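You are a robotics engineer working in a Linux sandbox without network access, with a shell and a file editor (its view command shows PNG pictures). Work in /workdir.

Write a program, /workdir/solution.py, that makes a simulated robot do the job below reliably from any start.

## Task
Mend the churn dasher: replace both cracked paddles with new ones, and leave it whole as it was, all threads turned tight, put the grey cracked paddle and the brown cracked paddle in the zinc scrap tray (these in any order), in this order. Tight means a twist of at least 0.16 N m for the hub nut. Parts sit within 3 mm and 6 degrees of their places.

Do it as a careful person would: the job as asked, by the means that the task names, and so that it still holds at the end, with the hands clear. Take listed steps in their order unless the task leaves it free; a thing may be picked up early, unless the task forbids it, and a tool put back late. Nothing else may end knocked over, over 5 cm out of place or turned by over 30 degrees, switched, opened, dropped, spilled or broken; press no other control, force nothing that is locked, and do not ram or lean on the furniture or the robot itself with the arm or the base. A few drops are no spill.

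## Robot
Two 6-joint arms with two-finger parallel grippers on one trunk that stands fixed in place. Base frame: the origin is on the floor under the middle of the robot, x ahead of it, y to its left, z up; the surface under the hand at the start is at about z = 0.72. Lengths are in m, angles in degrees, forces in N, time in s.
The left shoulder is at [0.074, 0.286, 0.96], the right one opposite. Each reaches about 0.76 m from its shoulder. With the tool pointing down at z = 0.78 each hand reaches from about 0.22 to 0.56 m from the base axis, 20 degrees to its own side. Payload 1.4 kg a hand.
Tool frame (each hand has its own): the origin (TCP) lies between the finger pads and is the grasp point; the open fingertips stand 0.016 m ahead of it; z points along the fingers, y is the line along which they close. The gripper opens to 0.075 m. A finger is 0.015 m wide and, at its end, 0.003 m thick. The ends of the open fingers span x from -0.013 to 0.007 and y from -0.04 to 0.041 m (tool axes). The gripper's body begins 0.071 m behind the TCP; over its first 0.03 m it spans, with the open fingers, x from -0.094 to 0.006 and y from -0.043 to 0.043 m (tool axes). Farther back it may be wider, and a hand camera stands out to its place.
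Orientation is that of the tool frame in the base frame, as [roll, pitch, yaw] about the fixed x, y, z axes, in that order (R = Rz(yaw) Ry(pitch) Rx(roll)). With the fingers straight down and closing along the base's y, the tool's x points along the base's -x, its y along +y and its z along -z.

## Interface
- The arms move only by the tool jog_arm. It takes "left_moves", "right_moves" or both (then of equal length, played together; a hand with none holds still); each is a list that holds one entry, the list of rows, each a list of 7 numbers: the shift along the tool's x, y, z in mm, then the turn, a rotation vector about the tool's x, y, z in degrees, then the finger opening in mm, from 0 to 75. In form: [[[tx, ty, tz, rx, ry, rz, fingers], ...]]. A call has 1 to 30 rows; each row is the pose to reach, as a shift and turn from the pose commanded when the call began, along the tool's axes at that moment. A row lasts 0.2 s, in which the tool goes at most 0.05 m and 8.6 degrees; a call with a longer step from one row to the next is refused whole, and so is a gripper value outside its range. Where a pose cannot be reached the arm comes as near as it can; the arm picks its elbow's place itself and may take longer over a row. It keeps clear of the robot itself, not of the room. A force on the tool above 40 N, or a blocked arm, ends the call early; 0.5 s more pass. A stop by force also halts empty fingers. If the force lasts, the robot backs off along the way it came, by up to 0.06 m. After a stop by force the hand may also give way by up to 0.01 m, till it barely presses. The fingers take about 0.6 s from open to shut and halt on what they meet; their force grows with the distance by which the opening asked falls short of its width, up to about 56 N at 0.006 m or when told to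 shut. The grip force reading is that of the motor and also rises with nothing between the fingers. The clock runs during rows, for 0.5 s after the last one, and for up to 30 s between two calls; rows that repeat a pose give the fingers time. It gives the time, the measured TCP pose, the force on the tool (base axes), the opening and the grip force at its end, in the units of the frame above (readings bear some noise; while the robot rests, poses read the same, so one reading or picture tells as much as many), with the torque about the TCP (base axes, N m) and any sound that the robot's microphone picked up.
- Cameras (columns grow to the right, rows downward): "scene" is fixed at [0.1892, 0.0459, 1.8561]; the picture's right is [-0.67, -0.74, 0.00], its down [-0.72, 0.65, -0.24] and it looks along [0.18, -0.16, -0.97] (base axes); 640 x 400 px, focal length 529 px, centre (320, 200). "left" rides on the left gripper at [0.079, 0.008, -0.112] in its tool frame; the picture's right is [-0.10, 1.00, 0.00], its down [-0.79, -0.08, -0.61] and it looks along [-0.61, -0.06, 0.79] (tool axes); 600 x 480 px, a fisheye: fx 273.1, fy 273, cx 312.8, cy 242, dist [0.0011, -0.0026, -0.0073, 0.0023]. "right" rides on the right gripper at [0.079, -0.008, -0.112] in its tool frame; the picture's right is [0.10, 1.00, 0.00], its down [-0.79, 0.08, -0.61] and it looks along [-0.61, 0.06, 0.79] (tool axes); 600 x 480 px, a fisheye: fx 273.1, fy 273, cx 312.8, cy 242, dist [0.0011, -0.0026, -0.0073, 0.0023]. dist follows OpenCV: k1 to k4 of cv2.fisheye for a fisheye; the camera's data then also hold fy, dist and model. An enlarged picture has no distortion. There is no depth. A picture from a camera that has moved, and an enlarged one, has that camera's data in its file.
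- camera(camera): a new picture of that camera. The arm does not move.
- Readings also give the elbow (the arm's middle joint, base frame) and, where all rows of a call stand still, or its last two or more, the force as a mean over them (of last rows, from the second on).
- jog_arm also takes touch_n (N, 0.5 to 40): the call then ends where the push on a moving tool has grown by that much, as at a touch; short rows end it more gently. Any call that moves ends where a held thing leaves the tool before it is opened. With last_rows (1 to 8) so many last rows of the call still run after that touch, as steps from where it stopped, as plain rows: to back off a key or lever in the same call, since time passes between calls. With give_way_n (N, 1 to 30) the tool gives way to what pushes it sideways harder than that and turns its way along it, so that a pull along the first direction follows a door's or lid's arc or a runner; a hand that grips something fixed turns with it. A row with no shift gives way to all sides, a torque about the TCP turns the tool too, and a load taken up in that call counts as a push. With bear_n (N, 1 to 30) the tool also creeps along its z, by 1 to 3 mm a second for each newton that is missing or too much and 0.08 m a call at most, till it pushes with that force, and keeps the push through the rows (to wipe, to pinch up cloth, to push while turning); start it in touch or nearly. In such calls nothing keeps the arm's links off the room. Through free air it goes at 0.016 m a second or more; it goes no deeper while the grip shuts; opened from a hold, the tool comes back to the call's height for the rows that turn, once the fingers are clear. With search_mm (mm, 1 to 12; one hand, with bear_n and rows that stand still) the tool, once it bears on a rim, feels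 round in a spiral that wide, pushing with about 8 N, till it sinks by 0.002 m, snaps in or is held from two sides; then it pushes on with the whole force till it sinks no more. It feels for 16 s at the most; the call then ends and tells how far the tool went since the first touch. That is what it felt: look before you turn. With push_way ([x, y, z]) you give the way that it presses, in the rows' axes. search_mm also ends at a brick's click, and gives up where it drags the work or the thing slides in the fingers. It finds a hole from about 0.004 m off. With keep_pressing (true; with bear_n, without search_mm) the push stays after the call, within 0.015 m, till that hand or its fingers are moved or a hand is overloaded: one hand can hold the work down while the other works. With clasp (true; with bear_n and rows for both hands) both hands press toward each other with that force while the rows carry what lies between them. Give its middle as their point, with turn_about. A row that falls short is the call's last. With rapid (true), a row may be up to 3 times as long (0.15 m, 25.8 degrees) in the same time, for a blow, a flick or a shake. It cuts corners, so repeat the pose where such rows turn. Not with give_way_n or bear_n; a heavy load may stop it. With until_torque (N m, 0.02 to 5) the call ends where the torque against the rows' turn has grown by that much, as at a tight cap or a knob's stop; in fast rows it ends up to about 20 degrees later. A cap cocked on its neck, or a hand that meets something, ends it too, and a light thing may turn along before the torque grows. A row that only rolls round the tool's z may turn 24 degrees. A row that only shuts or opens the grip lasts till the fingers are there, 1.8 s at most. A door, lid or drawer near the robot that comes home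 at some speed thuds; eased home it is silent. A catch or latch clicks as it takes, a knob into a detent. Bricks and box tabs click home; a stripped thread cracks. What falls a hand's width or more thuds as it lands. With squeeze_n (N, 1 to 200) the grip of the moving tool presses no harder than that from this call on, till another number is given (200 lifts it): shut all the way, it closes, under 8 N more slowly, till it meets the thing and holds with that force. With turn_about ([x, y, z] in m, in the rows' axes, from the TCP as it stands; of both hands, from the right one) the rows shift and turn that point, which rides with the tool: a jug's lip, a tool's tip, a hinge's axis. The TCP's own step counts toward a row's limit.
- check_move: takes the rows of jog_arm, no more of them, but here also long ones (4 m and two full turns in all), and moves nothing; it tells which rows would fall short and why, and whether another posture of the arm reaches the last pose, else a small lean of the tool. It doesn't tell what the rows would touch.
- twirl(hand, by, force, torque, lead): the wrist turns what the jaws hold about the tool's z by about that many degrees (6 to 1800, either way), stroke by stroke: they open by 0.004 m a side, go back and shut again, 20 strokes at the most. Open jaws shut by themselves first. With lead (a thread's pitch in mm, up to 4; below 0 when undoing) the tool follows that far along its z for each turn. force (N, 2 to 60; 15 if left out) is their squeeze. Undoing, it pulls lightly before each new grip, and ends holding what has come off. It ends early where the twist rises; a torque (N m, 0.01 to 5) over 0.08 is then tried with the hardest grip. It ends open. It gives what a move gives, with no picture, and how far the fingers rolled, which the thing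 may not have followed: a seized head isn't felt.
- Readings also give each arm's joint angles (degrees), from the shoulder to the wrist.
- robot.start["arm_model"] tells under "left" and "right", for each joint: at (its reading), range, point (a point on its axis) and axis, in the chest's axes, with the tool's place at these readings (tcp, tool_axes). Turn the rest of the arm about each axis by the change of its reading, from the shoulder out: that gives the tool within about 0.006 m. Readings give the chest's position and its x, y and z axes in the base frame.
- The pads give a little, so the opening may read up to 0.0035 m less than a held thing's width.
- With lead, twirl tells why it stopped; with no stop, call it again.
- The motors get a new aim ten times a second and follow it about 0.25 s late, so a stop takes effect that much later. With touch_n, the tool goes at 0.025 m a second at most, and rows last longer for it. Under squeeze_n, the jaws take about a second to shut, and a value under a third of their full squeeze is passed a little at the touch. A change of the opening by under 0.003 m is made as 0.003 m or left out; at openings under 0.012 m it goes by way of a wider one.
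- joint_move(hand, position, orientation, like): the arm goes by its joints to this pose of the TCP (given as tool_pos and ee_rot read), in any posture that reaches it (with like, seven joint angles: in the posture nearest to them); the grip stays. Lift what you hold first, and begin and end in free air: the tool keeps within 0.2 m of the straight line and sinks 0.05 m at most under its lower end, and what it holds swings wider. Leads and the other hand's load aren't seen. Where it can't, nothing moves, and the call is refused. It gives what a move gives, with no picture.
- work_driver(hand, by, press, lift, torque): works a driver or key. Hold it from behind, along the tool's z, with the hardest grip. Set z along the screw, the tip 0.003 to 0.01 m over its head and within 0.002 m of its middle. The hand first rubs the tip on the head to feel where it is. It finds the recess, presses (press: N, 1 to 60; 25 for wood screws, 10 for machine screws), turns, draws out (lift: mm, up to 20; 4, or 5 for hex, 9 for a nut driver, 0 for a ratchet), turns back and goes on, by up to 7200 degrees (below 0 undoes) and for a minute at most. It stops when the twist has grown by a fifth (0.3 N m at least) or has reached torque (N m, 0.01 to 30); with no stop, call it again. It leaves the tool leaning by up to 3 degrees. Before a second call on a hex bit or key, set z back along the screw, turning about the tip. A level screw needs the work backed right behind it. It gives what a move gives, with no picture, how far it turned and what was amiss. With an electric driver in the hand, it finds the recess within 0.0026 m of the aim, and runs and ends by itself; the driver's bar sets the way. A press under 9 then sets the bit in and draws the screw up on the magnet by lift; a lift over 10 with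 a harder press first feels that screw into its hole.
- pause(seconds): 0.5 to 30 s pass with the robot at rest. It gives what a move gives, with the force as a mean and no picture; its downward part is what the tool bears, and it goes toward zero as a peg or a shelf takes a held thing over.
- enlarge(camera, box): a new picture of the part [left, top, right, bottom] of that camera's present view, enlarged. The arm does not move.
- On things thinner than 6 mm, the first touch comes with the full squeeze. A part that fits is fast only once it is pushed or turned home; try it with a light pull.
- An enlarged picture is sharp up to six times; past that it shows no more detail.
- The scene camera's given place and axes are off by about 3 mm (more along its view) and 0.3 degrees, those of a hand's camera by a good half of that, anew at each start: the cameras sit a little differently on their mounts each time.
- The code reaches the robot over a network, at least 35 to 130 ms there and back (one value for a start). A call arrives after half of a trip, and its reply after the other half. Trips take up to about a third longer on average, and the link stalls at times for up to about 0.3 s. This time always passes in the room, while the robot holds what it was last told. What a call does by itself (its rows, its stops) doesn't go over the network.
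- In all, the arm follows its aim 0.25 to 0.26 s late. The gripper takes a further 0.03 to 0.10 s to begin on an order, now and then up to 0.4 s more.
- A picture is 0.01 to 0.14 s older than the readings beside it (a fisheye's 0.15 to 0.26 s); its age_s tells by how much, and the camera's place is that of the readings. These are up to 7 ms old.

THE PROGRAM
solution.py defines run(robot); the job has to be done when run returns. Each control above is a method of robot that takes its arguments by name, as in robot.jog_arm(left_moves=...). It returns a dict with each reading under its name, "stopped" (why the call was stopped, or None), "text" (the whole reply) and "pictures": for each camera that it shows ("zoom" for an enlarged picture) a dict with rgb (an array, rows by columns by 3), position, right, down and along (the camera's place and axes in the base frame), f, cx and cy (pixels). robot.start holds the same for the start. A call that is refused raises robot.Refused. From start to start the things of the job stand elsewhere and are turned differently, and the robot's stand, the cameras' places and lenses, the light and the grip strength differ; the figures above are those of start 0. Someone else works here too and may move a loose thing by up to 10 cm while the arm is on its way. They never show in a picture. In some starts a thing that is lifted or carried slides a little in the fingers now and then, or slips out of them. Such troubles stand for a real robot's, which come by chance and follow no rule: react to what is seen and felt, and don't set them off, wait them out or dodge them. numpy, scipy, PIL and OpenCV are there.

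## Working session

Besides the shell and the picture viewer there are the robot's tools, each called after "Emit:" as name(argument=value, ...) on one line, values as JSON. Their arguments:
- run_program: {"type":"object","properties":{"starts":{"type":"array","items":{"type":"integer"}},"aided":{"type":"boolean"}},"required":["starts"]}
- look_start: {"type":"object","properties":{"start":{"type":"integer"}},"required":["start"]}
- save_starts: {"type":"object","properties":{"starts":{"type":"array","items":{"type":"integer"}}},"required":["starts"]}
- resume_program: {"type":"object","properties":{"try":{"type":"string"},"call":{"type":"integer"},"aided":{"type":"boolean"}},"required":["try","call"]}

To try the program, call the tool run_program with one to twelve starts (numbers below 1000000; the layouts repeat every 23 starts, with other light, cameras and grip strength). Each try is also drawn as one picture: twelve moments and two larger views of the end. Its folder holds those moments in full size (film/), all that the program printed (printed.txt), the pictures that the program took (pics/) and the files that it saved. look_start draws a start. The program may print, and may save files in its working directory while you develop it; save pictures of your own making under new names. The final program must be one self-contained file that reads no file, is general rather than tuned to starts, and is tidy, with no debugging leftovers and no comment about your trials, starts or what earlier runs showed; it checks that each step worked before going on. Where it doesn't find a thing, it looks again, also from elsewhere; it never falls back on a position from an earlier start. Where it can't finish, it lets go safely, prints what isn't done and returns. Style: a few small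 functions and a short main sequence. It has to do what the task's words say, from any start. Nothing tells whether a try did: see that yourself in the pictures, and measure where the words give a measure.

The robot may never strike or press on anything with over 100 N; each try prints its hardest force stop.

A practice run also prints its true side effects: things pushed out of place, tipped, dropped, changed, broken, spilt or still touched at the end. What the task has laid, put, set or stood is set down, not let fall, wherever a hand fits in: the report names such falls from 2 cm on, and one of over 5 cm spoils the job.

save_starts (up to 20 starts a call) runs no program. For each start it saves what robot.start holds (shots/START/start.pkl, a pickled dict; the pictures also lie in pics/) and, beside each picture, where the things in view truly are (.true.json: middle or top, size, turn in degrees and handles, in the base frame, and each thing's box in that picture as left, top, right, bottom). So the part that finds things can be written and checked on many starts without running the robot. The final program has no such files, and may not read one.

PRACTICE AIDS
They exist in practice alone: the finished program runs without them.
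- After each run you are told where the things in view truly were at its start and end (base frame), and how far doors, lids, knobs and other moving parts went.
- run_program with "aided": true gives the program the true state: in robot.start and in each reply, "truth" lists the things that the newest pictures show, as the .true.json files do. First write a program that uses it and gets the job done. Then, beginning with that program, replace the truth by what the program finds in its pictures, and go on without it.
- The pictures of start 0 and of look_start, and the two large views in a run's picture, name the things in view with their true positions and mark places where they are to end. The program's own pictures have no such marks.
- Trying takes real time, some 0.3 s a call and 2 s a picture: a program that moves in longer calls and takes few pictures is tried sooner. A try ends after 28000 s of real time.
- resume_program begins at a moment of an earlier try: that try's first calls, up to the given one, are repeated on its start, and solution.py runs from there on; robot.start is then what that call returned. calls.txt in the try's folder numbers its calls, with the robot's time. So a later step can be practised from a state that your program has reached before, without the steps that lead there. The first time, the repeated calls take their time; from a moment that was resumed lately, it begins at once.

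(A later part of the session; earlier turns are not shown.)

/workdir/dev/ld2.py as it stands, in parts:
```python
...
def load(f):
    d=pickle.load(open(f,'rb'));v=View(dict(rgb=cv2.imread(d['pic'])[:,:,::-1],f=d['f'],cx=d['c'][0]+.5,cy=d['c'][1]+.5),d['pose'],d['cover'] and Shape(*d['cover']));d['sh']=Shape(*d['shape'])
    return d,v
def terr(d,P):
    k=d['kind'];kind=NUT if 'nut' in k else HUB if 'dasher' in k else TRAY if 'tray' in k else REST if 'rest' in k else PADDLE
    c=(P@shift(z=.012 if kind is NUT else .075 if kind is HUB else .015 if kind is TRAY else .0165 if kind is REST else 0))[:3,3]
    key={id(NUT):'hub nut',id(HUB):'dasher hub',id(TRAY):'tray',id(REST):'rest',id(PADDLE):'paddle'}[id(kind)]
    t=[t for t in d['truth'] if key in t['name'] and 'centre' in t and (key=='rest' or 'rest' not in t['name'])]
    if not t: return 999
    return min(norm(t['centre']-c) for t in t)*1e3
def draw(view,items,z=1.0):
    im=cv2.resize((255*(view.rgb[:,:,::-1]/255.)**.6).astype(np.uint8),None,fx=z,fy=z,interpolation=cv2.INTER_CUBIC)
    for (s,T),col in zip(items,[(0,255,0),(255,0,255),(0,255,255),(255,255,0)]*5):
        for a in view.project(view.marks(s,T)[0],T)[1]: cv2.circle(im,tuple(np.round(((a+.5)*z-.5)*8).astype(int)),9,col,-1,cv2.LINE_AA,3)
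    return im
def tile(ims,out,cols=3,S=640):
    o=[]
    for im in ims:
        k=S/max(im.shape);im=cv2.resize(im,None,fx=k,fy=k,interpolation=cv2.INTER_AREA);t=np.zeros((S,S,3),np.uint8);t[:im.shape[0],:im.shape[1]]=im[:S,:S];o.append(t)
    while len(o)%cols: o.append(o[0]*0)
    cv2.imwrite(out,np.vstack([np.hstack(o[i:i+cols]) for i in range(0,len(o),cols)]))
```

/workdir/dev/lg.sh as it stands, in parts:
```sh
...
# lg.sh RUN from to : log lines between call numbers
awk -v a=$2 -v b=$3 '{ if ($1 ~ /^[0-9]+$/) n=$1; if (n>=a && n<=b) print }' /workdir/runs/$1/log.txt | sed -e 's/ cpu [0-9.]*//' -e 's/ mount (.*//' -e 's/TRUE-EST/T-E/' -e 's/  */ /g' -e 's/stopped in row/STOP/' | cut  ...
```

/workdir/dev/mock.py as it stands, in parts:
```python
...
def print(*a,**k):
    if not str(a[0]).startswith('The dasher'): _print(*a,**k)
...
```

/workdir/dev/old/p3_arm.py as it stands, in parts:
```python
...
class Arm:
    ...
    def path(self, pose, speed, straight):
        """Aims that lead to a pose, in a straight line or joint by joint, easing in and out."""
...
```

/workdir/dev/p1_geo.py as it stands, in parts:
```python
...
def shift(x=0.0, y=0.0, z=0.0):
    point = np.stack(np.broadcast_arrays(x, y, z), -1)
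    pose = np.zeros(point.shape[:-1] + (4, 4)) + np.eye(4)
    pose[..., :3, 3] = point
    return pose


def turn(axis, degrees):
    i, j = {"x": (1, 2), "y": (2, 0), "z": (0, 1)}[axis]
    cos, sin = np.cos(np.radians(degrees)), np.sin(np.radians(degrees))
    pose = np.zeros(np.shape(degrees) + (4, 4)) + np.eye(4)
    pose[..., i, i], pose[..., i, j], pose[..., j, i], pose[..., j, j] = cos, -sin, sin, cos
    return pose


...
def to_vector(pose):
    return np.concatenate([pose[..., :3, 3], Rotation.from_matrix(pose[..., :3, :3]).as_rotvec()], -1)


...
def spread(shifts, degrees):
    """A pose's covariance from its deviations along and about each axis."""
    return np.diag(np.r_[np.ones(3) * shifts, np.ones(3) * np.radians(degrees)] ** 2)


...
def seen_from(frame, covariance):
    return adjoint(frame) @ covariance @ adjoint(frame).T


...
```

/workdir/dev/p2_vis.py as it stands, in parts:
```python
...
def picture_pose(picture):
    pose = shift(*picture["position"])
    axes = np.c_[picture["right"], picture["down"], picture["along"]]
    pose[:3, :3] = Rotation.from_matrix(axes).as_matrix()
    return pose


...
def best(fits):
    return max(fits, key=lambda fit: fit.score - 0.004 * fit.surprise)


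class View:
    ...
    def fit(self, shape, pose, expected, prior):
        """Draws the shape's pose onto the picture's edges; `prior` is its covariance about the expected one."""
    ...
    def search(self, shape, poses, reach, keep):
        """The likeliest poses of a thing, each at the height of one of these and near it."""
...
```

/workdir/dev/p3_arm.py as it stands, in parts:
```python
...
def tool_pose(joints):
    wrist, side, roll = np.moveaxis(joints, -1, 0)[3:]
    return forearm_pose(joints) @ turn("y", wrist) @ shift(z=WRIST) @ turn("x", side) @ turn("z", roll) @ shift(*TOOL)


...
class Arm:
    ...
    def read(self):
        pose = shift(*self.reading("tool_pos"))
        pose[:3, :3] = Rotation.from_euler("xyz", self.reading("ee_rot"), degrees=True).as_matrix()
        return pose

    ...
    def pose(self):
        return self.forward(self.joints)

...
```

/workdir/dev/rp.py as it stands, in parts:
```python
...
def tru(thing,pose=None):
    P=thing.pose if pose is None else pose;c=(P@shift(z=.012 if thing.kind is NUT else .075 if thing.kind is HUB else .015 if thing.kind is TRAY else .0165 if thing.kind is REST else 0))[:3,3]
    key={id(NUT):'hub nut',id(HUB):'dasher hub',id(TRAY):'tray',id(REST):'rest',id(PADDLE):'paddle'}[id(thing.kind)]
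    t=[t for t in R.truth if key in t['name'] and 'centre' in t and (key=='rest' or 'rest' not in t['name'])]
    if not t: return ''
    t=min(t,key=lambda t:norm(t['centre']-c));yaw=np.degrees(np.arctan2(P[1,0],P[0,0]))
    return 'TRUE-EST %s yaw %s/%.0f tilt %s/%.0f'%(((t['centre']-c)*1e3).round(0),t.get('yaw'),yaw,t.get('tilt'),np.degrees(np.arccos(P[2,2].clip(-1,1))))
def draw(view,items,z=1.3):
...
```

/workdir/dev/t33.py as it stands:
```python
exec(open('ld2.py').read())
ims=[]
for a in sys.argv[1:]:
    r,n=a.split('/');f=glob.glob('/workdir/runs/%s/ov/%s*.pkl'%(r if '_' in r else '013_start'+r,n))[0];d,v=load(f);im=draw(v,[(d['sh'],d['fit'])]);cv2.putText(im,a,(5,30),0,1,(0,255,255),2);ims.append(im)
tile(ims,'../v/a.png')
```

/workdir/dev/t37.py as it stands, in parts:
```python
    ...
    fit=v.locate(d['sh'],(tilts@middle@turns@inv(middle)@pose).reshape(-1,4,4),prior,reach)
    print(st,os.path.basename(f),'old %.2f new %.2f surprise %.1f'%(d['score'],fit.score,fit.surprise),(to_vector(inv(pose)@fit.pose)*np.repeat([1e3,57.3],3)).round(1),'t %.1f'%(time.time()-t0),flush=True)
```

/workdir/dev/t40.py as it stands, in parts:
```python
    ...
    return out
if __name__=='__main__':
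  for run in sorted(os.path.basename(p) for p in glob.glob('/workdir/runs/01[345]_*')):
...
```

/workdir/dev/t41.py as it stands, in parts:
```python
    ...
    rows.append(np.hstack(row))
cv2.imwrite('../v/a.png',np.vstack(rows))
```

```bash
cd /workdir/dev; cat > t44.py <<'E'
exec(open('ld2.py').read())
np.set_printoptions(precision=2,suppress=True,linewidth=220)
for f in sorted(glob.glob('/workdir/runs/01[45]_*/jog.pkl')):
    J=pickle.load(open(f,'rb'))
    for side in('right','left'):
        out=[]
        for j in range(6):
            A=[];y=[]
            for r in J:
                if r['side']!=side or r['stop'] or not({'move','swing','back_off'}&set(r['who'])) or 'stroke' in r['who']: continue
                c=r['cmd'][:,j];d=r['q1'][j]-r['q0'][j];last=c[-1]-c[max(-len(c),-4)]
                if abs(d)<0.3 or np.sign(last)!=np.sign(d) or abs(last)<0.3: continue
                A.append((1,np.sign(d)));y.append(c[-1]-r['q1'][j])
            A=np.array(A);y=np.array(y);p=np.linalg.lstsq(A,y,rcond=None)[0];out.append((*p,np.std(y-A@p)))
        o=np.array(out).T
        print(f.split('/')[-2][1:3],f.split('/')[-2][9:].ljust(3),side[0],'b',o[0],'f',o[1],'sd',o[2])
E
python3 t44.py
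```

```text
14 10  r b [-0.02 -0.11 -0.07  0.08 -0.02 -0.  ] f [0.27 0.71 0.47 0.48 0.44 0.35] sd [0.2  0.3  0.39 0.38 0.24 0.32]
14 10  l b [-0.03 -0.08 -0.23 -0.01 -0.01  0.02] f [0.22 0.81 0.61 0.55 0.45 0.44] sd [0.14 0.25 0.31 0.26 0.1  0.14]
14 11  r b [ 0.01  0.12 -0.3  -0.08 -0.05  0.04] f [0.2  0.83 0.38 0.29 0.54 0.36] sd [0.15 0.38 0.54 0.46 0.26 0.19]
14 11  l b [-0.02  0.28 -0.2   0.02  0.03 -0.03] f [0.31 0.57 0.48 0.41 0.43 0.51] sd [0.16 0.3  0.35 0.24 0.11 0.17]
14 12  r b [-0.01 -0.09 -0.03 -0.01 -0.01 -0.07] f [0.24 0.66 0.49 0.43 0.43 0.35] sd [0.19 0.34 0.49 0.36 0.15 0.22]
14 12  l b [-0.05  0.03 -0.03 -0.11 -0.07  0.01] f [0.27 0.76 0.49 0.43 0.45 0.44] sd [0.22 0.4  0.43 0.41 0.2  0.27]
14 14  r b [ 0.1  -0.01 -0.36  0.11 -0.02  0.12] f [0.26 0.77 0.52 0.31 0.41 0.3 ] sd [0.14 0.3  0.48 0.34 0.18 0.23]
14 14  l b [-0.07 -0.12 -0.09  0.06  0.09  0.1 ] f [0.26 0.79 0.44 0.36 0.38 0.38] sd [0.19 0.35 0.35 0.34 0.15 0.18]
14 15  r b [-0.14  0.21 -0.36  0.   -0.11 -0.05] f [0.22 0.71 0.48 0.34 0.43 0.4 ] sd [0.09 0.36 0.45 0.38 0.19 0.18]
14 15  l b [-0.03 -0.05 -0.06 -0.06 -0.05 -0.02] f [0.26 0.83 0.45 0.41 0.48 0.42] sd [0.09 0.31 0.39 0.34 0.24 0.19]
14 16  r b [ 0.03 -0.2  -0.09  0.07 -0.01  0.08] f [0.28 0.74 0.48 0.42 0.36 0.33] sd [0.16 0.28 0.39 0.35 0.19 0.21]
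14 16  l b [-0.06 -0.06  0.02 -0.11 -0.01  0.  ] f [0.27 0.57 0.52 0.49 0.35 0.39] sd [0.21 0.21 0.51 0.35 0.13 0.23]
14 22  r b [ 0.01 -0.12 -0.3   0.23  0.    0.03] f [0.26 0.75 0.4  0.41 0.43 0.36] sd [0.14 0.45 0.55 0.4  0.18 0.19]
14 22  l b [ 0.15 -0.29 -0.13  0.88 -0.05  0.59] f [0.25 0.65 0.37 0.3  0.53 0.25] sd [0.28 0.4  0.48 1.2  0.63 0.77]
14 3   r b [-0.02  0.02 -0.09 -0.09 -0.06 -0.01] f [0.29 0.73 0.43 0.35 0.45 0.37] sd [0.15 0.36 0.31 0.32 0.21 0.18]
14 3   l b [ 0.03  0.14 -0.11  0.04  0.04  0.09] f [0.23 0.55 0.54 0.53 0.49 0.37] sd [0.07 0.33 0.26 0.26 0.07 0.11]
14 4   r b [-0.02 -0.05 -0.01 -0.14 -0.04 -0.01] f [0.28 0.7  0.44 0.49 0.48 0.38] sd [0.1  0.28 0.4  0.31 0.18 0.23]
14 4   l b [-0.03  0.04 -0.26  0.06 -0.03 -0.05] f [0.26 0.74 0.43 0.43 0.5  0.43] sd [0.1  0.2  0.28 0.22 0.11 0.16]
14 7   r b [-0.02 -0.01 -0.2  -0.05 -0.02 -0.02] f [0.3  0.76 0.4  0.41 0.45 0.39] sd [0.1  0.33 0.33 0.32 0.19 0.15]
14 7   l b [ 0.02 -0.01 -0.14  0.   -0.05  0.07] f [0.18 0.54 0.62 0.62 0.36 0.4 ] sd [0.09 0.11 0.15 0.19 0.09 0.12]
14 8   r b [ 0.03 -0.17 -0.14  0.08  0.03  0.04] f [0.29 0.8  0.51 0.43 0.4  0.46] sd [0.12 0.29 0.34 0.29 0.16 0.15]
14 8   l b [ 0.11  0.01 -0.29  0.15  0.02  0.  ] f [0.27 0.75 0.63 0.52 0.5  0.39] sd [0.12 0.22 0.53 0.36 0.14 0.26]
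14 9   r b [-0.05 -0.15 -0.17  0.14  0.05 -0.03] f [0.25 0.67 0.43 0.5  0.49 0.38] sd [0.14 0.3  0.27 0.31 0.19 0.21]
14 9   l b [-0.07 -0.04 -0.05 -0.04 -0.04 -0.12] f [0.35 0.51 0.48 0.34 0.47 0.47] sd [0.13 0.21 0.16 0.16 0.19 0.19]
15 40  r b [-0.06 -0.26  0.27 -0.3   0.02 -0.07] f [0.3  0.79 0.46 0.3  0.41 0.26] sd [0.14 0.31 0.57 0.46 0.19 0.22]
15 40  l b [ 0.01 -0.08  0.07 -0.04 -0.    0.08] f [0.27 0.77 0.5  0.31 0.34 0.32] sd [0.11 0.23 0.34 0.36 0.15 0.18]
15 41  r b [-0.01  0.08 -0.35  0.06 -0.01  0.03] f [0.19 0.79 0.46 0.4  0.43 0.23] sd [0.14 0.3  0.48 0.39 0.17 0.23]
15 41  l b [ 0.04  0.19 -0.25  0.02 -0.03 -0.01] f [0.23 0.52 0.48 0.47 0.45 0.5 ] sd [0.2  0.34 0.26 0.26 0.21 0.24]
15 42  r b [-0.01 -0.16  0.   -0.08 -0.01  0.05] f [0.26 0.81 0.46 0.37 0.51 0.48] sd [0.13 0.26 0.39 0.35 0.19 0.2 ]
15 42  l b [ 0.02  0.28 -0.2   0.11  0.04  0.02] f [0.17 0.53 0.62 0.38 0.49 0.43] sd [0.07 0.38 0.32 0.27 0.16 0.12]
15 43  r b [-0.07 -0.24  0.17 -0.21 -0.09 -0.08] f [0.31 0.82 0.4  0.28 0.44 0.47] sd [0.13 0.26 0.38 0.34 0.24 0.14]
15 43  l b [ 0.03 -0.11  0.03 -0.12 -0.    0.02] f [0.28 0.74 0.34 0.45 0.39 0.35] sd [0.13 0.25 0.29 0.29 0.16 0.15]
15 44  r b [-0.11 -0.09 -0.08  0.04 -0.09 -0.06] f [0.27 0.78 0.41 0.45 0.48 0.42] sd [0.12 0.22 0.34 0.3  0.19 0.19]
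15 44  l b [-0.04 -0.02 -0.07 -0.11  0.01  0.04] f [0.23 0.61 0.47 0.4  0.43 0.41] sd [0.11 0.21 0.19 0.2  0.13 0.13]
15 46  r b [-0.08 -0.09 -0.19  0.01 -0.01 -0.06] f [0.25 0.79 0.58 0.39 0.37 0.41] sd [0.13 0.26 0.33 0.29 0.22 0.17]
15 46  l b [ 0.12  0.28 -0.59  0.33  0.15 -0.18] f [0.13 0.64 0.58 0.45 0.53 0.4 ] sd [0.2  0.43 0.59 0.46 0.34 0.28]
15 47  r b [ 0.13 -0.05 -0.11 -0.01  0.04  0.13] f [0.21 0.68 0.61 0.47 0.47 0.4 ] sd [0.15 0.31 0.41 0.33 0.2  0.24]
15 47  l b [-0.03 -0.05 -0.1   0.02 -0.01 -0.02] f [0.19 0.79 0.47 0.35 0.43 0.31] sd [0.17 0.22 0.33 0.3  0.09 0.15]
15 48  r b [ 0.11 -0.52  0.32 -0.16 -0.23  0.02] f [0.28 0.75 0.54 0.4  0.55 0.38] sd [0.31 0.58 0.42 0.27 0.39 0.32]
15 48  l b [ 0.02 -0.11  0.03 -0.    0.04  0.07] f [0.19 0.77 0.32 0.42 0.48 0.21] sd [0.1  0.24 0.3  0.36 0.21 0.21]
15 51  r b [ 0.02  0.01 -0.29  0.06 -0.01 -0.01] f [0.22 0.79 0.55 0.39 0.44 0.33] sd [0.16 0.31 0.45 0.32 0.17 0.2 ]
15 51  l b [ 0.02 -0.15  0.03 -0.02  0.06  0.19] f [0.41 0.68 0.42 0.47 0.38 0.48] sd [0.2  0.32 0.43 0.33 0.19 0.26]
15 52  r b [-0.06 -0.19 -0.1   0.03 -0.03 -0.07] f [0.26 0.77 0.4  0.33 0.36 0.3 ] sd [0.15 0.29 0.41 0.25 0.18 0.2 ]
15 52  l b [ 0.03 -0.01 -0.14  0.13 -0.01  0.09] f [0.28 0.73 0.49 0.46 0.47 0.3 ] sd [0.14 0.33 0.43 0.34 0.17 0.24]
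15 54  r b [ 0.   -0.07  0.03 -0.11 -0.01 -0.03] f [0.33 0.66 0.55 0.52 0.37 0.48] sd [0.12 0.17 0.35 0.29 0.17 0.17]
15 54  l b [-0.08 -0.29 -0.03  0.01  0.09 -0.02] f [0.35 0.76 0.6  0.45 0.5  0.27] sd [0.18 0.45 0.4  0.39 0.25 0.22]
15 59  r b [ 0.01 -0.04 -0.2  -0.03  0.    0.03] f [0.3  0.8  0.47 0.36 0.39 0.44] sd [0.15 0.38 0.59 0.42 0.16 0.21]
15 59  l b [ 0.07  0.02 -0.2   0.05 -0.04 -0.01] f [0.25 0.85 0.48 0.46 0.45 0.46] sd [0.18 0.37 0.77 0.43 0.2  0.15]
```

```bash
cd /workdir/dev; python3 - <<'E'
import pickle
for r in ('014_start22','015_start48'):
    L=pickle.load(open('/workdir/runs/%s/rec.pkl'%r,'rb'))
    for i,(n,k,x) in enumerate(L):
        if not isinstance(x,str) and x.get('stopped'):
            print(r,i,n,x['stopped']); 
            for j in (i-1,i,i+1,i+2): print('   ',L[j][0],L[j][2].get('left_tool_pos'),L[j][2].get('left_ee_rot'),L[j][2].get('right_tool_pos'),L[j][2].get('right_ee_rot'))
E
cat > t45.py <<'E'
exec(open('ld2.py').read())
np.set_printoptions(precision=1,suppress=True,linewidth=220)
# world-frame rotation error of the idle arm before and after the first stop of the other arm
for f in sorted(glob.glob('/workdir/runs/01[45]_*/jog.pkl')):
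    J=pickle.load(open(f,'rb'));st=[r for r in J if r['stop']]
    if not st: continue
    s=st[0];o='left' if s['side']=='right' else 'right';nxt=[r['i'] for r in J if r['stop'] and r['side']==o]+[9999]
    def e(rs): return np.mean([to_vector(tool_pose(r['q1'])@inv(tool_pose(r['cmd'][-1])))[3:]*57.3 for r in rs],0),np.mean([(tool_pose(r['q1'])-tool_pose(r['cmd'][-1]))[:3,3]*1e3 for r in rs],0)
    ok=[r for r in J if r['side']==o and {'move','swing','back_off'}&set(r['who']) and 'stroke' not in r['who']]
    a=[r for r in ok if r['i']<s['i']];b=[r for r in ok if s['i']<r['i']<nxt[0]]
    if len(b)>5: print(f.split('/')[-2],o,len(a),len(b),*e(a),'|',*e(b))
E
python3 t45.py
```

```text
014_start22 347 jog_arm stopped in row 11 (right hand): the torque grew by the amount asked; the commanded pose is now the measured one
    jog_arm [0.2332, 0.5182, 0.9802] [178.4, 4.6, -152.9] [0.5075, -0.1257, 0.8869] [-177.4, 12.0, -98.6]
    jog_arm [0.2334, 0.5181, 0.9801] [178.5, 4.7, -152.9] [0.508, -0.127, 0.8867] [-179.7, 14.8, 175.4]
    jog_arm [0.2334, 0.5182, 0.9801] [178.4, 4.6, -152.9] [0.508, -0.1271, 0.8865] [-179.6, 14.8, 175.3]
    jog_arm [0.2334, 0.5182, 0.9801] [178.4, 4.6, -152.9] [0.5081, -0.1273, 0.9138] [-179.7, 15.0, 175.3]
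015_start48 140 jog_arm stopped in row 1 (left hand): the held thing left the tool; the commanded pose is now the measured one
    jog_arm [0.3411, -0.0068, 0.845] [178.1, 19.9, 118.9] [0.2336, -0.5022, 0.9798] [-177.8, 2.1, 149.7]
    jog_arm [0.3422, -0.0057, 0.8455] [178.0, 19.9, 118.8] [0.2336, -0.5022, 0.9798] [-177.8, 2.1, 149.7]
    jog_arm [0.2375, 0.5026, 0.9865] [176.6, 0.1, -151.1] [0.2338, -0.5024, 0.9796] [-177.8, 2.1, 149.7]
    joint_move [0.2404, 0.4998, 0.9841] [179.3, 0.7, -150.1] [0.2338, -0.5024, 0.9796] [-177.8, 2.1, 149.7]
015_start48 294 jog_arm stopped in row 20 (right hand): the torque grew by the amount asked; the commanded pose is now the measured one
    jog_arm [0.2363, 0.5031, 0.9887] [176.4, 1.0, -151.2] [0.5066, -0.3301, 0.8826] [-178.1, 11.4, -93.3]
    jog_arm [0.2366, 0.503, 0.9886] [176.4, 1.0, -151.3] [0.5064, -0.3318, 0.8823] [178.8, 13.9, 102.4]
    jog_arm [0.2365, 0.503, 0.9887] [176.4, 1.0, -151.3] [0.5064, -0.332, 0.8822] [178.9, 14.0, 102.3]
    jog_arm [0.2365, 0.503, 0.9887] [176.4, 1.0, -151.3] [0.5053, -0.3311, 0.9093] [179.5, 13.8, 102.6]
014_start12 left 24 22 [ 0.1 -0.2 -0. ] [0.6 0.6 1.2] | [-0.2 -0.4 -0.1] [2.5 0.2 6.3]
014_start14 left 26 11 [-0.1 -0.1  0.1] [0.3 0.4 2.1] | [0.2 0.  0.3] [ 1.5  2.6 -2.2]
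014_start15 left 32 22 [ 0. -0. -0.] [0.1 0.4 0.9] | [ 0.  -0.3  0.1] [1.2 0.9 1.1]
014_start22 left 33 36 [-0.  -0.1 -0. ] [0.3 0.  1.5] | [-0.2 -0.5  0.2] [ 2.7 -0.2  0.6]
014_start8 left 23 17 [ 0.2 -0.   0.1] [0.9 1.1 0.2] | [ 0.1 -0.3 -0.3] [-0.8 -0.4 -0.2]
015_start40 left 23 11 [-0.1  0.   0.1] [ 0.2 -0.2  1.3] | [ 0.1 -0.2  0.2] [3.2 0.3 0.7]
015_start43 left 31 21 [-0.   0.   0.1] [-0.3  0.4  1.3] | [-0.   0.   0.1] [ 0.7  0.1 -0.2]
015_start46 left 14 20 [0.1 0.1 0. ] [-0.1  0.3 -0.3] | [ 0.3 -0.9 -0.5] [-1.  -0.6  0.1]
015_start48 right 28 46 [ 0.  -0.   0.1] [0.2 0.1 1.9] | [-0.5  0.7 -0.3] [ 2.3 -3.9 -5.3]
015_start51 left 25 54 [ 0.  -0.1  0.1] [0.5 0.8 1.4] | [0.2 0.1 0.2] [ 1.5  0.1 -0.1]
015_start52 left 26 10 [-0.  -0.1  0.1] [0.2 0.2 1.6] | [0.3 0.1 0.1] [ 1.1  1.8 -1.9]
015_start54 left 23 26 [ 0.1 -0.   0.2] [1.6 1.2 0.3] | [0.2 0.  0.2] [ 2.3  2.4 -2. ]
015_start59 left 30 22 [ 0.  -0.1 -0.1] [ 0.6 -0.1  1.5] | [-0.1 -0.1 -0.1] [-0.9 -0.5  0.1]
```

```bash
cd /workdir/runs; for d in 01[45]_*; do echo $d $(grep -cE "^[0-9]+ [0-9.]+ . enter<mate<fit" $d/log.txt) $(grep -cE "^[0-9]+ [0-9.]+ . enter<mate<screw" $d/log.txt); done | sort -k2 -n | tail -3; r=$(for d in 01[45]_*; do echo $d $(grep -cE "^[0-9]+ [0-9.]+ . enter<mate<fit" $d/log.txt); done | sort -k2 -n | tail -1 | cut -d' ' -f1); grep -E -B3 "travel<mate<fit" $r/log.txt | cut -c1-200 | head -0; grep -E "mate<fit|INSPECT new|LOOK dasher" $r/log.txt | grep -v "move<enter" | sed -e 's/ cpu [0-9.]*//' -e 's/TRUE-EST/T-E/' -e 's/  */ /g' -e 's/ mount.*//' | cut -c1-200 | sed -n '7,52p'
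```

```text
014_start12 6 2
014_start3 7 2
015_start46 16 2
 INSPECT new paddle #143 [0.8 0.61 0.57] n174 d(-0.6 -0.2 -0.2|0.3 -0.0 -0.1) 
 INSPECT new paddle #146 [0.79 0.62 0.61] n176 d(-0.1 -0.0 0.1|-0.1 0.1 -0.1) 
 INSPECT new paddle #166 [0.76 0.57 0.53] n191 d(-0.2 -0.1 0.1|-0.1 0.2 0.1) 
167 296.1 r travel<mate<fit_new 18 [471.7 -267.2 945.8|-179.2 28.8 -135.0] err (-0.4 -2.6 -3.3|-0.6 0.4 -0.2) q [79.] F [2. 1. 1.] Mz 0.06 op 8.1 
 LOOK dasher #169 [0.72] n437 d(0.3 1.8 0.6|0.8 0.0 -0.2) off [ 0.1 1.1 -0. -0.6 0.5 -1.2]
 INSPECT new paddle #170 [0.47 0.46 0.44] n212 d(-5.2 -5.4 -7.1|-7.7 7.5 0.1) 
173 302.9 r enter<mate<fit_new 3 [472.3 -267.4 929.9|179.0 40.9 -136.4] err (-0.2 -2.3 1.6|0.5 0.3 -0.3) q [93.] F [ 0. -1. 3.] Mz -0.06 op 8.1 
174 304.0 r enter<mate<fit_new 3 [471.9 -265.9 928.9|179.7 41.3 -135.7] err (-0.1 1.1 12.6|0.4 -0.3 -0.0) q [94.] F [-3. -3. 10.] Mz -0.01 op 8.1 
176 306.3 r enter<mate<fit_new 3 [473.9 -264.8 932.0|-179.7 40.8 -135.1] err (1.4 0.2 3.8|-0.2 -0.3 0.2) q [93.] F [-0. -1. 5.] Mz 0.01 op 8.1 
177 307.4 r enter<mate<fit_new 3 [474.0 -266.5 931.1|178.9 42.0 -137.1] err (-0.1 -1.5 14.9|1.4 -0.4 -0.9) q [94.] F [-3. -2. 10.] Mz 0.02 op 8.1 
179 309.7 r enter<mate<fit_new 3 [473.5 -263.8 931.6|-179.9 41.0 -135.3] err (1.5 0.7 3.4|0.0 -0.3 0.2) q [93.] F [ 2. -0. 4.] Mz -0.04 op 7.9 
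180 310.9 r enter<mate<fit_new 3 [474.1 -264.0 930.7|179.8 41.5 -135.7] err (0.3 -0.2 14.5|0.5 -0.5 -0.1) q [94.] F [-2. -3. 11.] Mz 0.01 op 7.9 
182 313.2 r enter<mate<fit_new 3 [474.0 -264.1 933.1|-179.4 41.1 -134.8] err (2.0 0.9 4.8|-0.2 -0.6 0.2) q [93.] F [ 0. -1. 5.] Mz -0.04 op 7.9 
185 316.4 r enter<mate<fit_new 4 [472.6 -261.9 932.8|179.3 41.0 -135.7] err (0.6 3.1 4.6|0.5 0.1 0.3) q [93.] F [-3. -2. 6.] Mz 0.02 op 7.9 
188 319.2 r enter<mate<fit_new 3 [473.6 -265.7 931.5|-179.9 41.1 -135.6] err (1.7 -0.7 3.2|0.1 -0.4 -0.1) q [93.] F [-2. -0. 2.] Mz 0.03 op 7.9 
189 320.4 r enter<mate<fit_new 3 [473.8 -265.4 930.6|179.7 41.5 -135.7] err (-0.1 0.3 14.4|0.6 -0.5 -0.1) q [94.] F [-3. -2. 9.] Mz 0.03 op 7.9 
192 323.4 r enter<mate<fit_new 3 [473.2 -264.9 931.6|179.4 41.4 -135.8] err (1.7 0.1 3.4|0.7 -0.2 0.1) q [93.] F [ 0. -0. 4.] Mz 0.00 op 7.9 
193 324.6 r enter<mate<fit_new 3 [474.3 -264.4 930.5|179.4 41.9 -136.1] err (1.0 0.1 14.3|1.0 -0.6 -0.2) q [94.] F [-2. -3. 10.] Mz 0.02 op 7.9 
196 327.8 r enter<mate<fit_new 4 [471.4 -264.3 925.7|179.7 40.5 -135.4] err (-0.0 0.7 -2.5|-0.1 0.3 0.2) q [94.] F [ 2. -1. 2.] Mz 0.08 op 7.9 
197 328.8 r enter<mate<fit_new 2 [471.1 -264.2 915.4|179.9 40.6 -135.5] err (-0.2 0.3 -0.8|-0.1 0.1 0.1) q [96.] F [-0. -1. 2.] Mz 0.03 op 7.9 
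198 330.4 r mate<fit_new 9 [471.1 -265.1 911.3|179.8 41.3 -135.3] err (-0.0 -0.9 70.3|0.5 -0.5 0.2) q [97.] F [-0. 2. -0.] Mz 0.05 op 7.9 stopped in row 4 (right hand): the force on the tool changed b
199 332.5 r mate<fit_new 9 [470.8 -265.4 910.7|179.9 41.7 -135.4] err (-0.3 -0.3 76.8|0.3 -0.3 -0.1) q [97.] F [0. 1. 0.] Mz 0.04 op 7.9 stopped in row 4 (right hand): the force on the tool changed by
200 335.0 r mate<fit_new 10 [471.0 -266.4 909.9|179.3 44.0 -135.8] err (0.3 -1.0 84.0|1.9 -1.4 0.0) q [99.] F [-0. 0. 0.] Mz 0.05 op 7.9 stopped in row 5 (right hand): the force on the tool changed by
201 335.8 r release<mate<fit_new 1 [471.2 -266.4 910.0|179.3 44.0 -135.8] err (0.1 0.0 0.1|0.0 0.0 0.0) q [99.] F [-1. -0. 2.] Mz 0.09 op 7.9 
202 336.7 r fingers<release<mate<fit_new 1 [471.2 -266.2 909.9|179.5 44.0 -135.6] err (0.2 0.2 0.0|-0.1 -0.1 0.1) q [99.] F [0. 0. 0.] Mz 0.01 op 35.9 
203 337.9 r back_off<release<mate<fit_new 3 [471.7 -267.1 937.8|179.6 44.0 -135.7] err (0.5 -0.9 -2.1|-0.1 -0.0 -0.1) q [95.] F [-1. -1. -2.] Mz 0.04 op 35.9 
204 339.0 r back_off<release<mate<fit_new 3 [461.9 -276.0 961.9|-179.7 43.6 -135.1] err (0.5 0.0 -2.3|-0.7 -0.1 -0.1) q [93.] F [ 0. 0. -1.] Mz -0.06 op 35.9 
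 LOOK dasher #206 [0.69 0.62 0.53] n769 d(0.3 -0.4 0.3|-0.1 0.0 0.4) off [ 0.1 0.9 0.1 -0.6 0.6 -1.4]
 INSPECT new paddle #220 [0.75 0.56 0.54] n179 d(-0.4 -0.1 -0.6|-0.1 0.2 0.1) 
 INSPECT new paddle #223 [0.75 0.63 0.61] n177 d(0.0 0.0 0.1|-0.0 0.0 0.2) 
 INSPECT new paddle #243 [0.77 0.76 0.71] n193 d(0.0 -1.1 -0.1|-0.1 0.3 0.1) 
244 393.9 r travel<mate<fit_new 16 [470.4 -197.6 948.1|-179.3 29.3 135.6] err (-0.9 -3.0 -2.6|-0.2 0.5 -0.1) q [68.] F [1. 0. 1.] Mz 0.07 op 8.1 
 LOOK dasher #246 [0.72] n628 d(0.5 -0.9 -0.0|-0.6 -0.2 -0.2) off [ 0.1 0.8 0.1 -0.6 0.5 -1.4]
 INSPECT new paddle #247 [0.66 0.49 0.44] n192 d(-0.1 -0.1 -0.0|-0.1 0.2 -0.1) 
249 398.9 r enter<mate<fit_new 3 [471.4 -192.8 921.0|-179.8 30.2 135.3] err (0.2 0.5 -1.3|-0.0 -0.1 0.0) q [73.] F [1. 1. 1.] Mz 0.09 op 8.1 
250 399.9 r enter<mate<fit_new 2 [471.4 -194.0 907.8|-180.0 30.3 134.9] err (0.0 -1.1 -2.5|-0.1 -0.2 -0.3) q [75.] F [-3. -2. -0.] Mz 0.07 op 8.1 
251 403.5 r mate<fit_new 8 [470.5 -193.5 841.0|179.9 30.7 135.1] err (-1.0 0.5 6.0|-0.2 -0.3 0.3) q [85.] F [-0. -0. 2.] Mz 0.01 op 8.1 
252 404.2 r release<mate<fit_new 1 [470.6 -193.6 841.4|179.8 30.7 135.1] err (0.1 -0.2 0.5|0.1 -0.0 0.0) q [85.] F [ 0. -1. 1.] Mz 0.04 op 8.1 
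253 405.2 r fingers<release<mate<fit_new 1 [470.7 -193.7 841.2|179.7 30.7 134.8] err (0.2 -0.3 0.3|0.1 -0.1 -0.2) q [85.] F [-0. -1. 1.] Mz 0.04 op 36.0 
254 406.3 r back_off<release<mate<fit_new 3 [473.1 -193.9 873.2|179.2 30.9 134.3] err (2.4 -0.2 2.0|0.2 -0.5 -0.2) q [81.] F [-1. -0. -1.] Mz 0.03 op 36.0 
255 407.5 r back_off<release<mate<fit_new 3 [464.7 -185.6 900.1|179.4 31.1 134.5] err (1.2 0.9 1.6|-0.1 -0.5 -0.1) q [79.] F [-0. -0. -0.] Mz 0.07 op 36.0 
 LOOK dasher #257 [0.68 0.28] n901 d(-0.6 0.8 -0.7|0.2 0.1 -0.0) off [ 0.1 0.7 0.2 -0.6 0.5 -1.3]
 LOOK dasher #271 [0.78 0.24] n822 d(-0.3 -0.7 0.3|0.0 0.1 -0.1) off [ 0.1 0.8 0.2 -0.7 0.5 -1.3]
 LOOK dasher #281 [0.72 0.28 0.27] n840 d(-0.1 0.5 0.3|0.1 0.1 0.1) off [ 0.1 0.8 0.2 -0.6 0.6 -1.3]
 LOOK dasher #285 [0.65 0.33 0.31] n846 d(-0.7 0.7 0.5|0.1 0.1 0.1) off [ 0.1 0.8 0.2 -0.7 0.6 -1.3]
 LOOK dasher #329 [0.66 0.31] n844 d(0.4 -0.9 -2.4|-0.3 0.3 -0.2) off [ 0.1 0.7 0.1 -0.5 0.5 -1.4]
```

```bash
cd /workdir/dev; python3 t33.py 014_start10/190 014_start10/193 014_start10/196 015_start46/166 015_start46/170 014_start12/404
```

```text
(no output)
```

View /workdir/v/a.png

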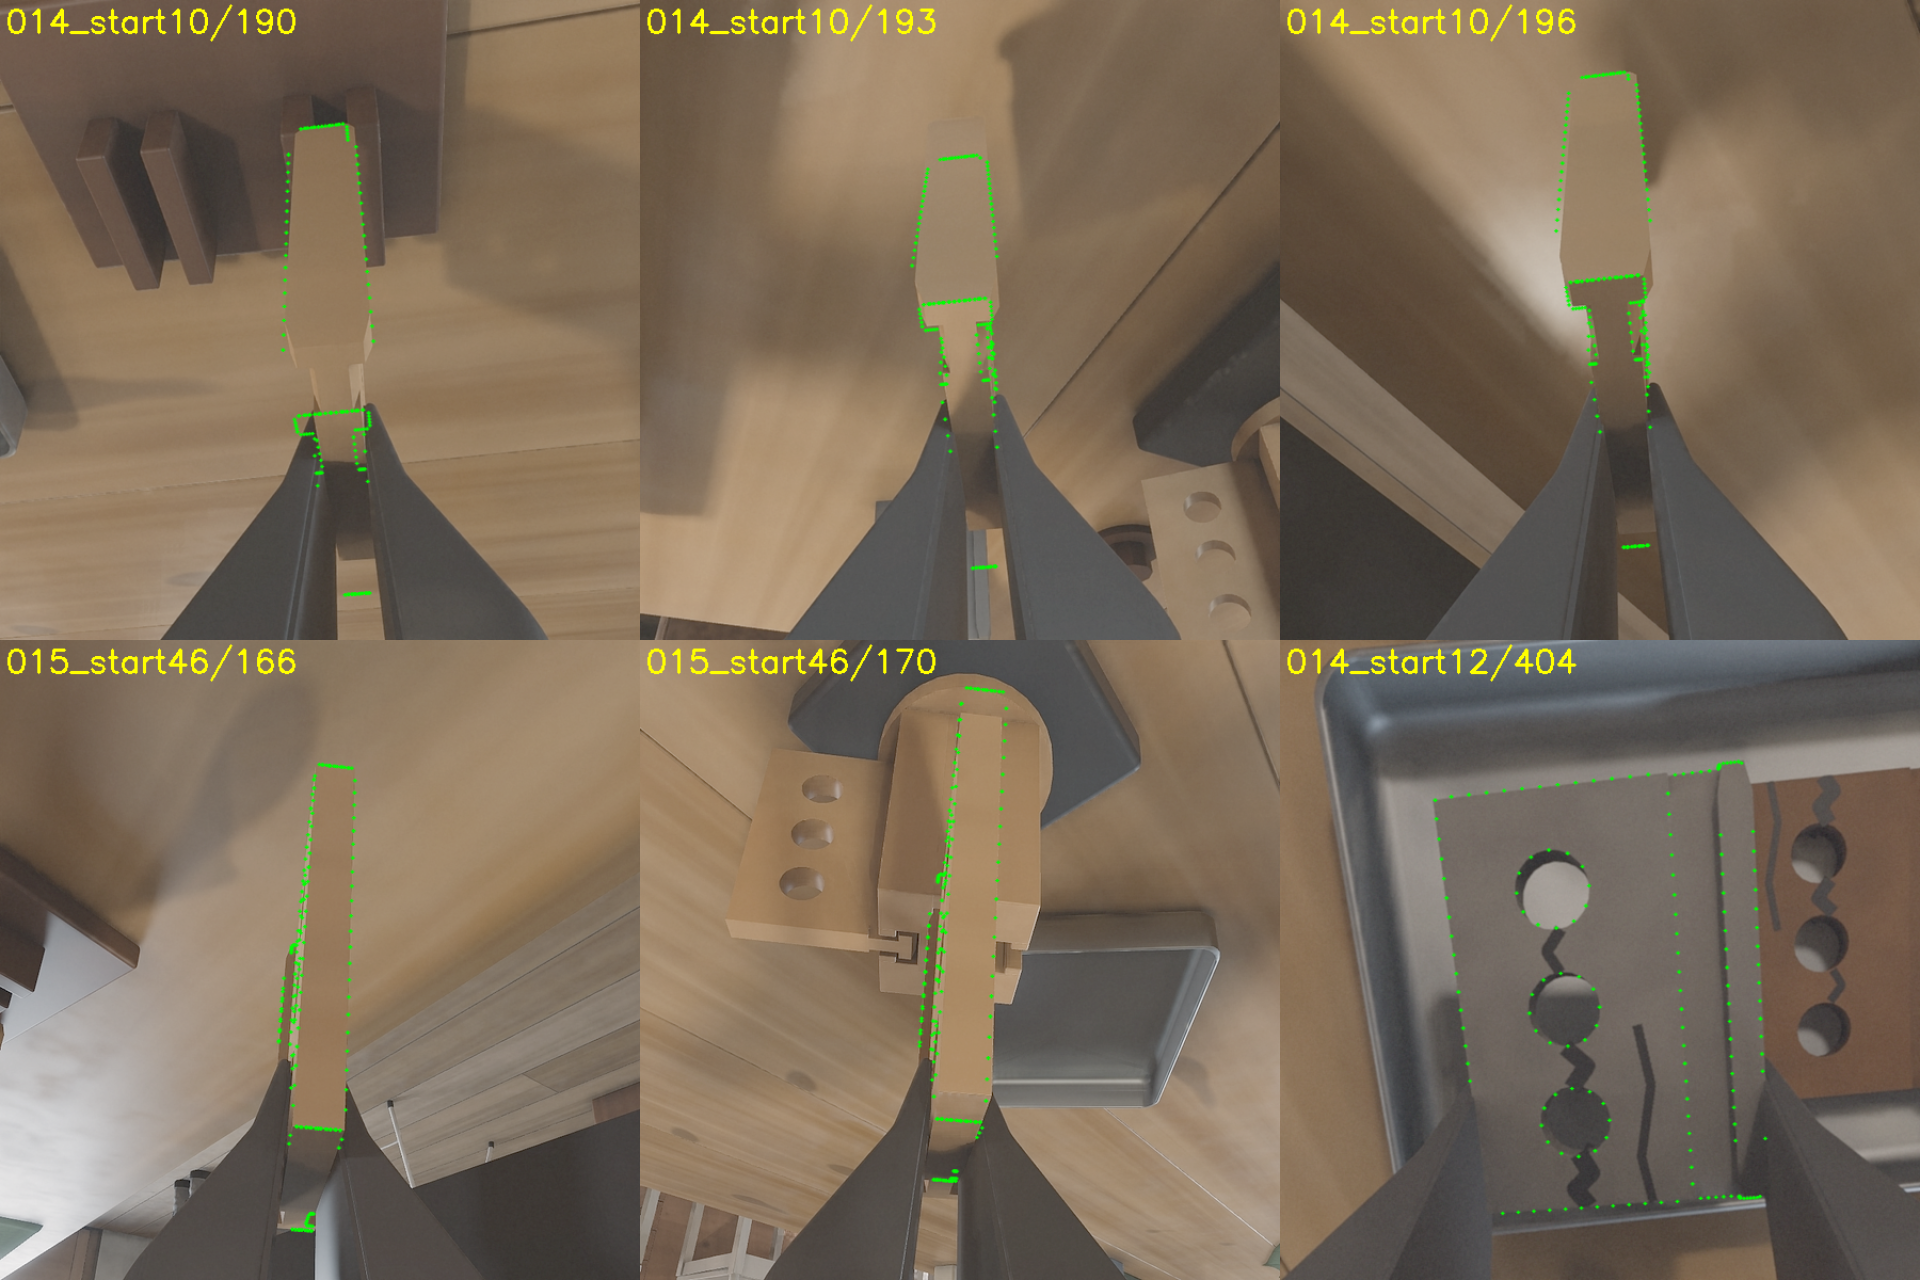

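```bash
cd /workdir/dev; cat > t46.py <<'E'
exec(open('ld2.py').read())
import re
def hand_of(d):
    side='left' if False else None
    return None
MOUNT={}
for s in('left','right'):
    st=pickle.load(open('/workdir/shots/0/start.pkl','rb'));p=shift(*st[s+'_tool_pos']);p[:3,:3]=Rotation.from_euler('xyz',st[s+'_ee_rot'],degrees=True).as_matrix();MOUNT[s]=inv(p)@picture_pose(st['pictures'][s])
def hand(d,f):
    run=f.split('/')[-3];n=int(os.path.basename(f)[:3]);L=pickle.load(open('/workdir/runs/%s/rec.pkl'%run,'rb'));return d['pose']@inv(MOUNT[L[n][1]['camera']])
def wd(A,B): return np.r_[(B[:3,3]-A[:3,3])*1e3,np.degrees(Rotation.from_matrix(B[:3,:3]@A[:3,:3].T).as_rotvec())].round(1)
def new(v,sh,H,P,keep=10):
    place=inv(H)@P
    prior=seen_from(inv(place),spread((0.006,0.0015,0.006),(1,10,1)))
    seeds=(shift(z=np.arange(-0.018,0.007,0.003))[:,None]@H@turn('y',np.arange(-21,22,3))@place).reshape(-1,4,4)
    st=v.search(sh,seeds,0.01,keep)
    return best(v.fit(sh,s,P,prior) for s in [P]+st)
if __name__=='__main__':
    ims=[]
    for a in sys.argv[1:]:
        r,n=a.split('/');f=glob.glob('/workdir/runs/%s/ov/%s*.pkl'%(r,n[:3]))[0];d,v=load(f);H=hand(d,f);P=d['start']
        t=time.time();ft=new(v,d['sh'],H,P)
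        print(a,'old %.2f'%d['score'],wd(P,d['fit']),'%.0f'%terr(d,d['fit']),'new %.2f s%.0f'%(ft.score,ft.surprise),wd(P,ft.pose),'%.0f'%terr(d,ft.pose),'tilt %.0f'%np.degrees(np.arccos(ft.pose[2,2])),'%.1fs'%(time.time()-t))
        im=draw(v,[(d['sh'],ft.pose)]);cv2.putText(im,a,(5,30),0,1,(0,255,255),2);ims.append(im)
    tile(ims[:6],'../v/a.png')
E
grep -E "INSPECT" /workdir/runs/013_*/log.txt | awk '{for(i=1;i<=NF;i++) if ($i ~ /^\[0\./) {s=substr($i,2)+0; break}; if (s<0.52 && $0 !~ /nut/) print}' | cut -c15-200
OMP_NUM_THREADS=1 python3 t46.py 014_start10/190 014_start10/193 014_start10/196 015_start46/166 015_start46/170 014_start12/404 014_start11/130 014_start7/144 014_start22/146 015_start44/090
```

```text
013_start11/log.txt:  INSPECT new paddle  #232 [0.49 0.42 0.32] n197 d(-2.9 3.0 -3.7|2.4 2.4 0.0)  TRUE-EST [-4. -0. -2.] yaw 135.0/135 tilt 1/4 cpu 0.3 
013_start3/log.txt:  INSPECT new paddle  #202 [0.51 0.47 0.46] n190 d(-0.3 0.2 -3.2|1.3 1.4 -0.6)  TRUE-EST [-3. -1. -0.] yaw 134.0/134 tilt 1/3 cpu 0.9 
014_start10/190 old 0.45 [ 0.7 -0.2  1.  -0.3 -2.   0. ] 11 new 0.71 s3 [ 3.6 -0.3 -9.8 -0.3 -6.9 -0.1] 0 tilt 7 0.5s
014_start10/193 old 0.44 [  2.   -3.2  -6.7 -12.7  -7.3   0.2] 8 new 0.65 s8 [  2.   -3.1 -17.4  -6.4  -4.    0. ] 3 tilt 8 0.5s
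014_start10/196 old 0.48 [ 2.3  3.8 -4.5  5.4 -3.1  0. ] 6 new 0.72 s4 [  1.4   2.4 -10.2   6.1  -3.8  -0.3] 3 tilt 7 0.5s
015_start46/166 old 0.76 [-0.2 -0.1  0.1 -0.1  0.2  0.1] 999 new 0.76 s0 [-0.2 -0.1  0.1 -0.1  0.2  0.1] 999 tilt 1 0.4s
015_start46/170 old 0.47 [-5.2 -5.4 -7.1 -7.7  7.5  0.1] 999 new 0.68 s2 [-3.5 -3.4 -7.  -2.6  2.1 -0.1] 999 tilt 4 0.4s
014_start12/404 old 0.51 [ 0.1  0.1  0.6 -0.2  0.9 -0.3] 2 new 0.51 s1 [ 0.1  0.1  0.7 -0.1  0.9 -0.3] 2 tilt 91 0.4s
014_start11/130 old 0.51 [-2.4  2.3 -3.6  3.1  3.3  0.3] 3 new 0.51 s1 [-2.4  2.3 -3.6  3.1  3.4  0.3] 3 tilt 4 0.4s
014_start7/144 old 0.52 [-0.4  0.6  0.5  0.7  0.8  0.5] 4 new 0.52 s0 [-0.4  0.6  0.5  0.7  0.8  0.5] 4 tilt 1 0.4s
014_start22/146 old 0.54 [ 0.6  0.5 -2.3 -1.8  1.3  0.6] 5 new 0.56 s0 [-0.9 -2.1 -2.6 -2.8  1.9  0.3] 3 tilt 4 0.4s
015_start44/090 old 0.55 [ 0.  -0.1 -2.4 -1.8  1.5 -0. ] 999 new 0.55 s0 [ 0.1 -0.1 -2.4 -1.8  1.6 -0. ] 999 tilt 2 0.4s
```

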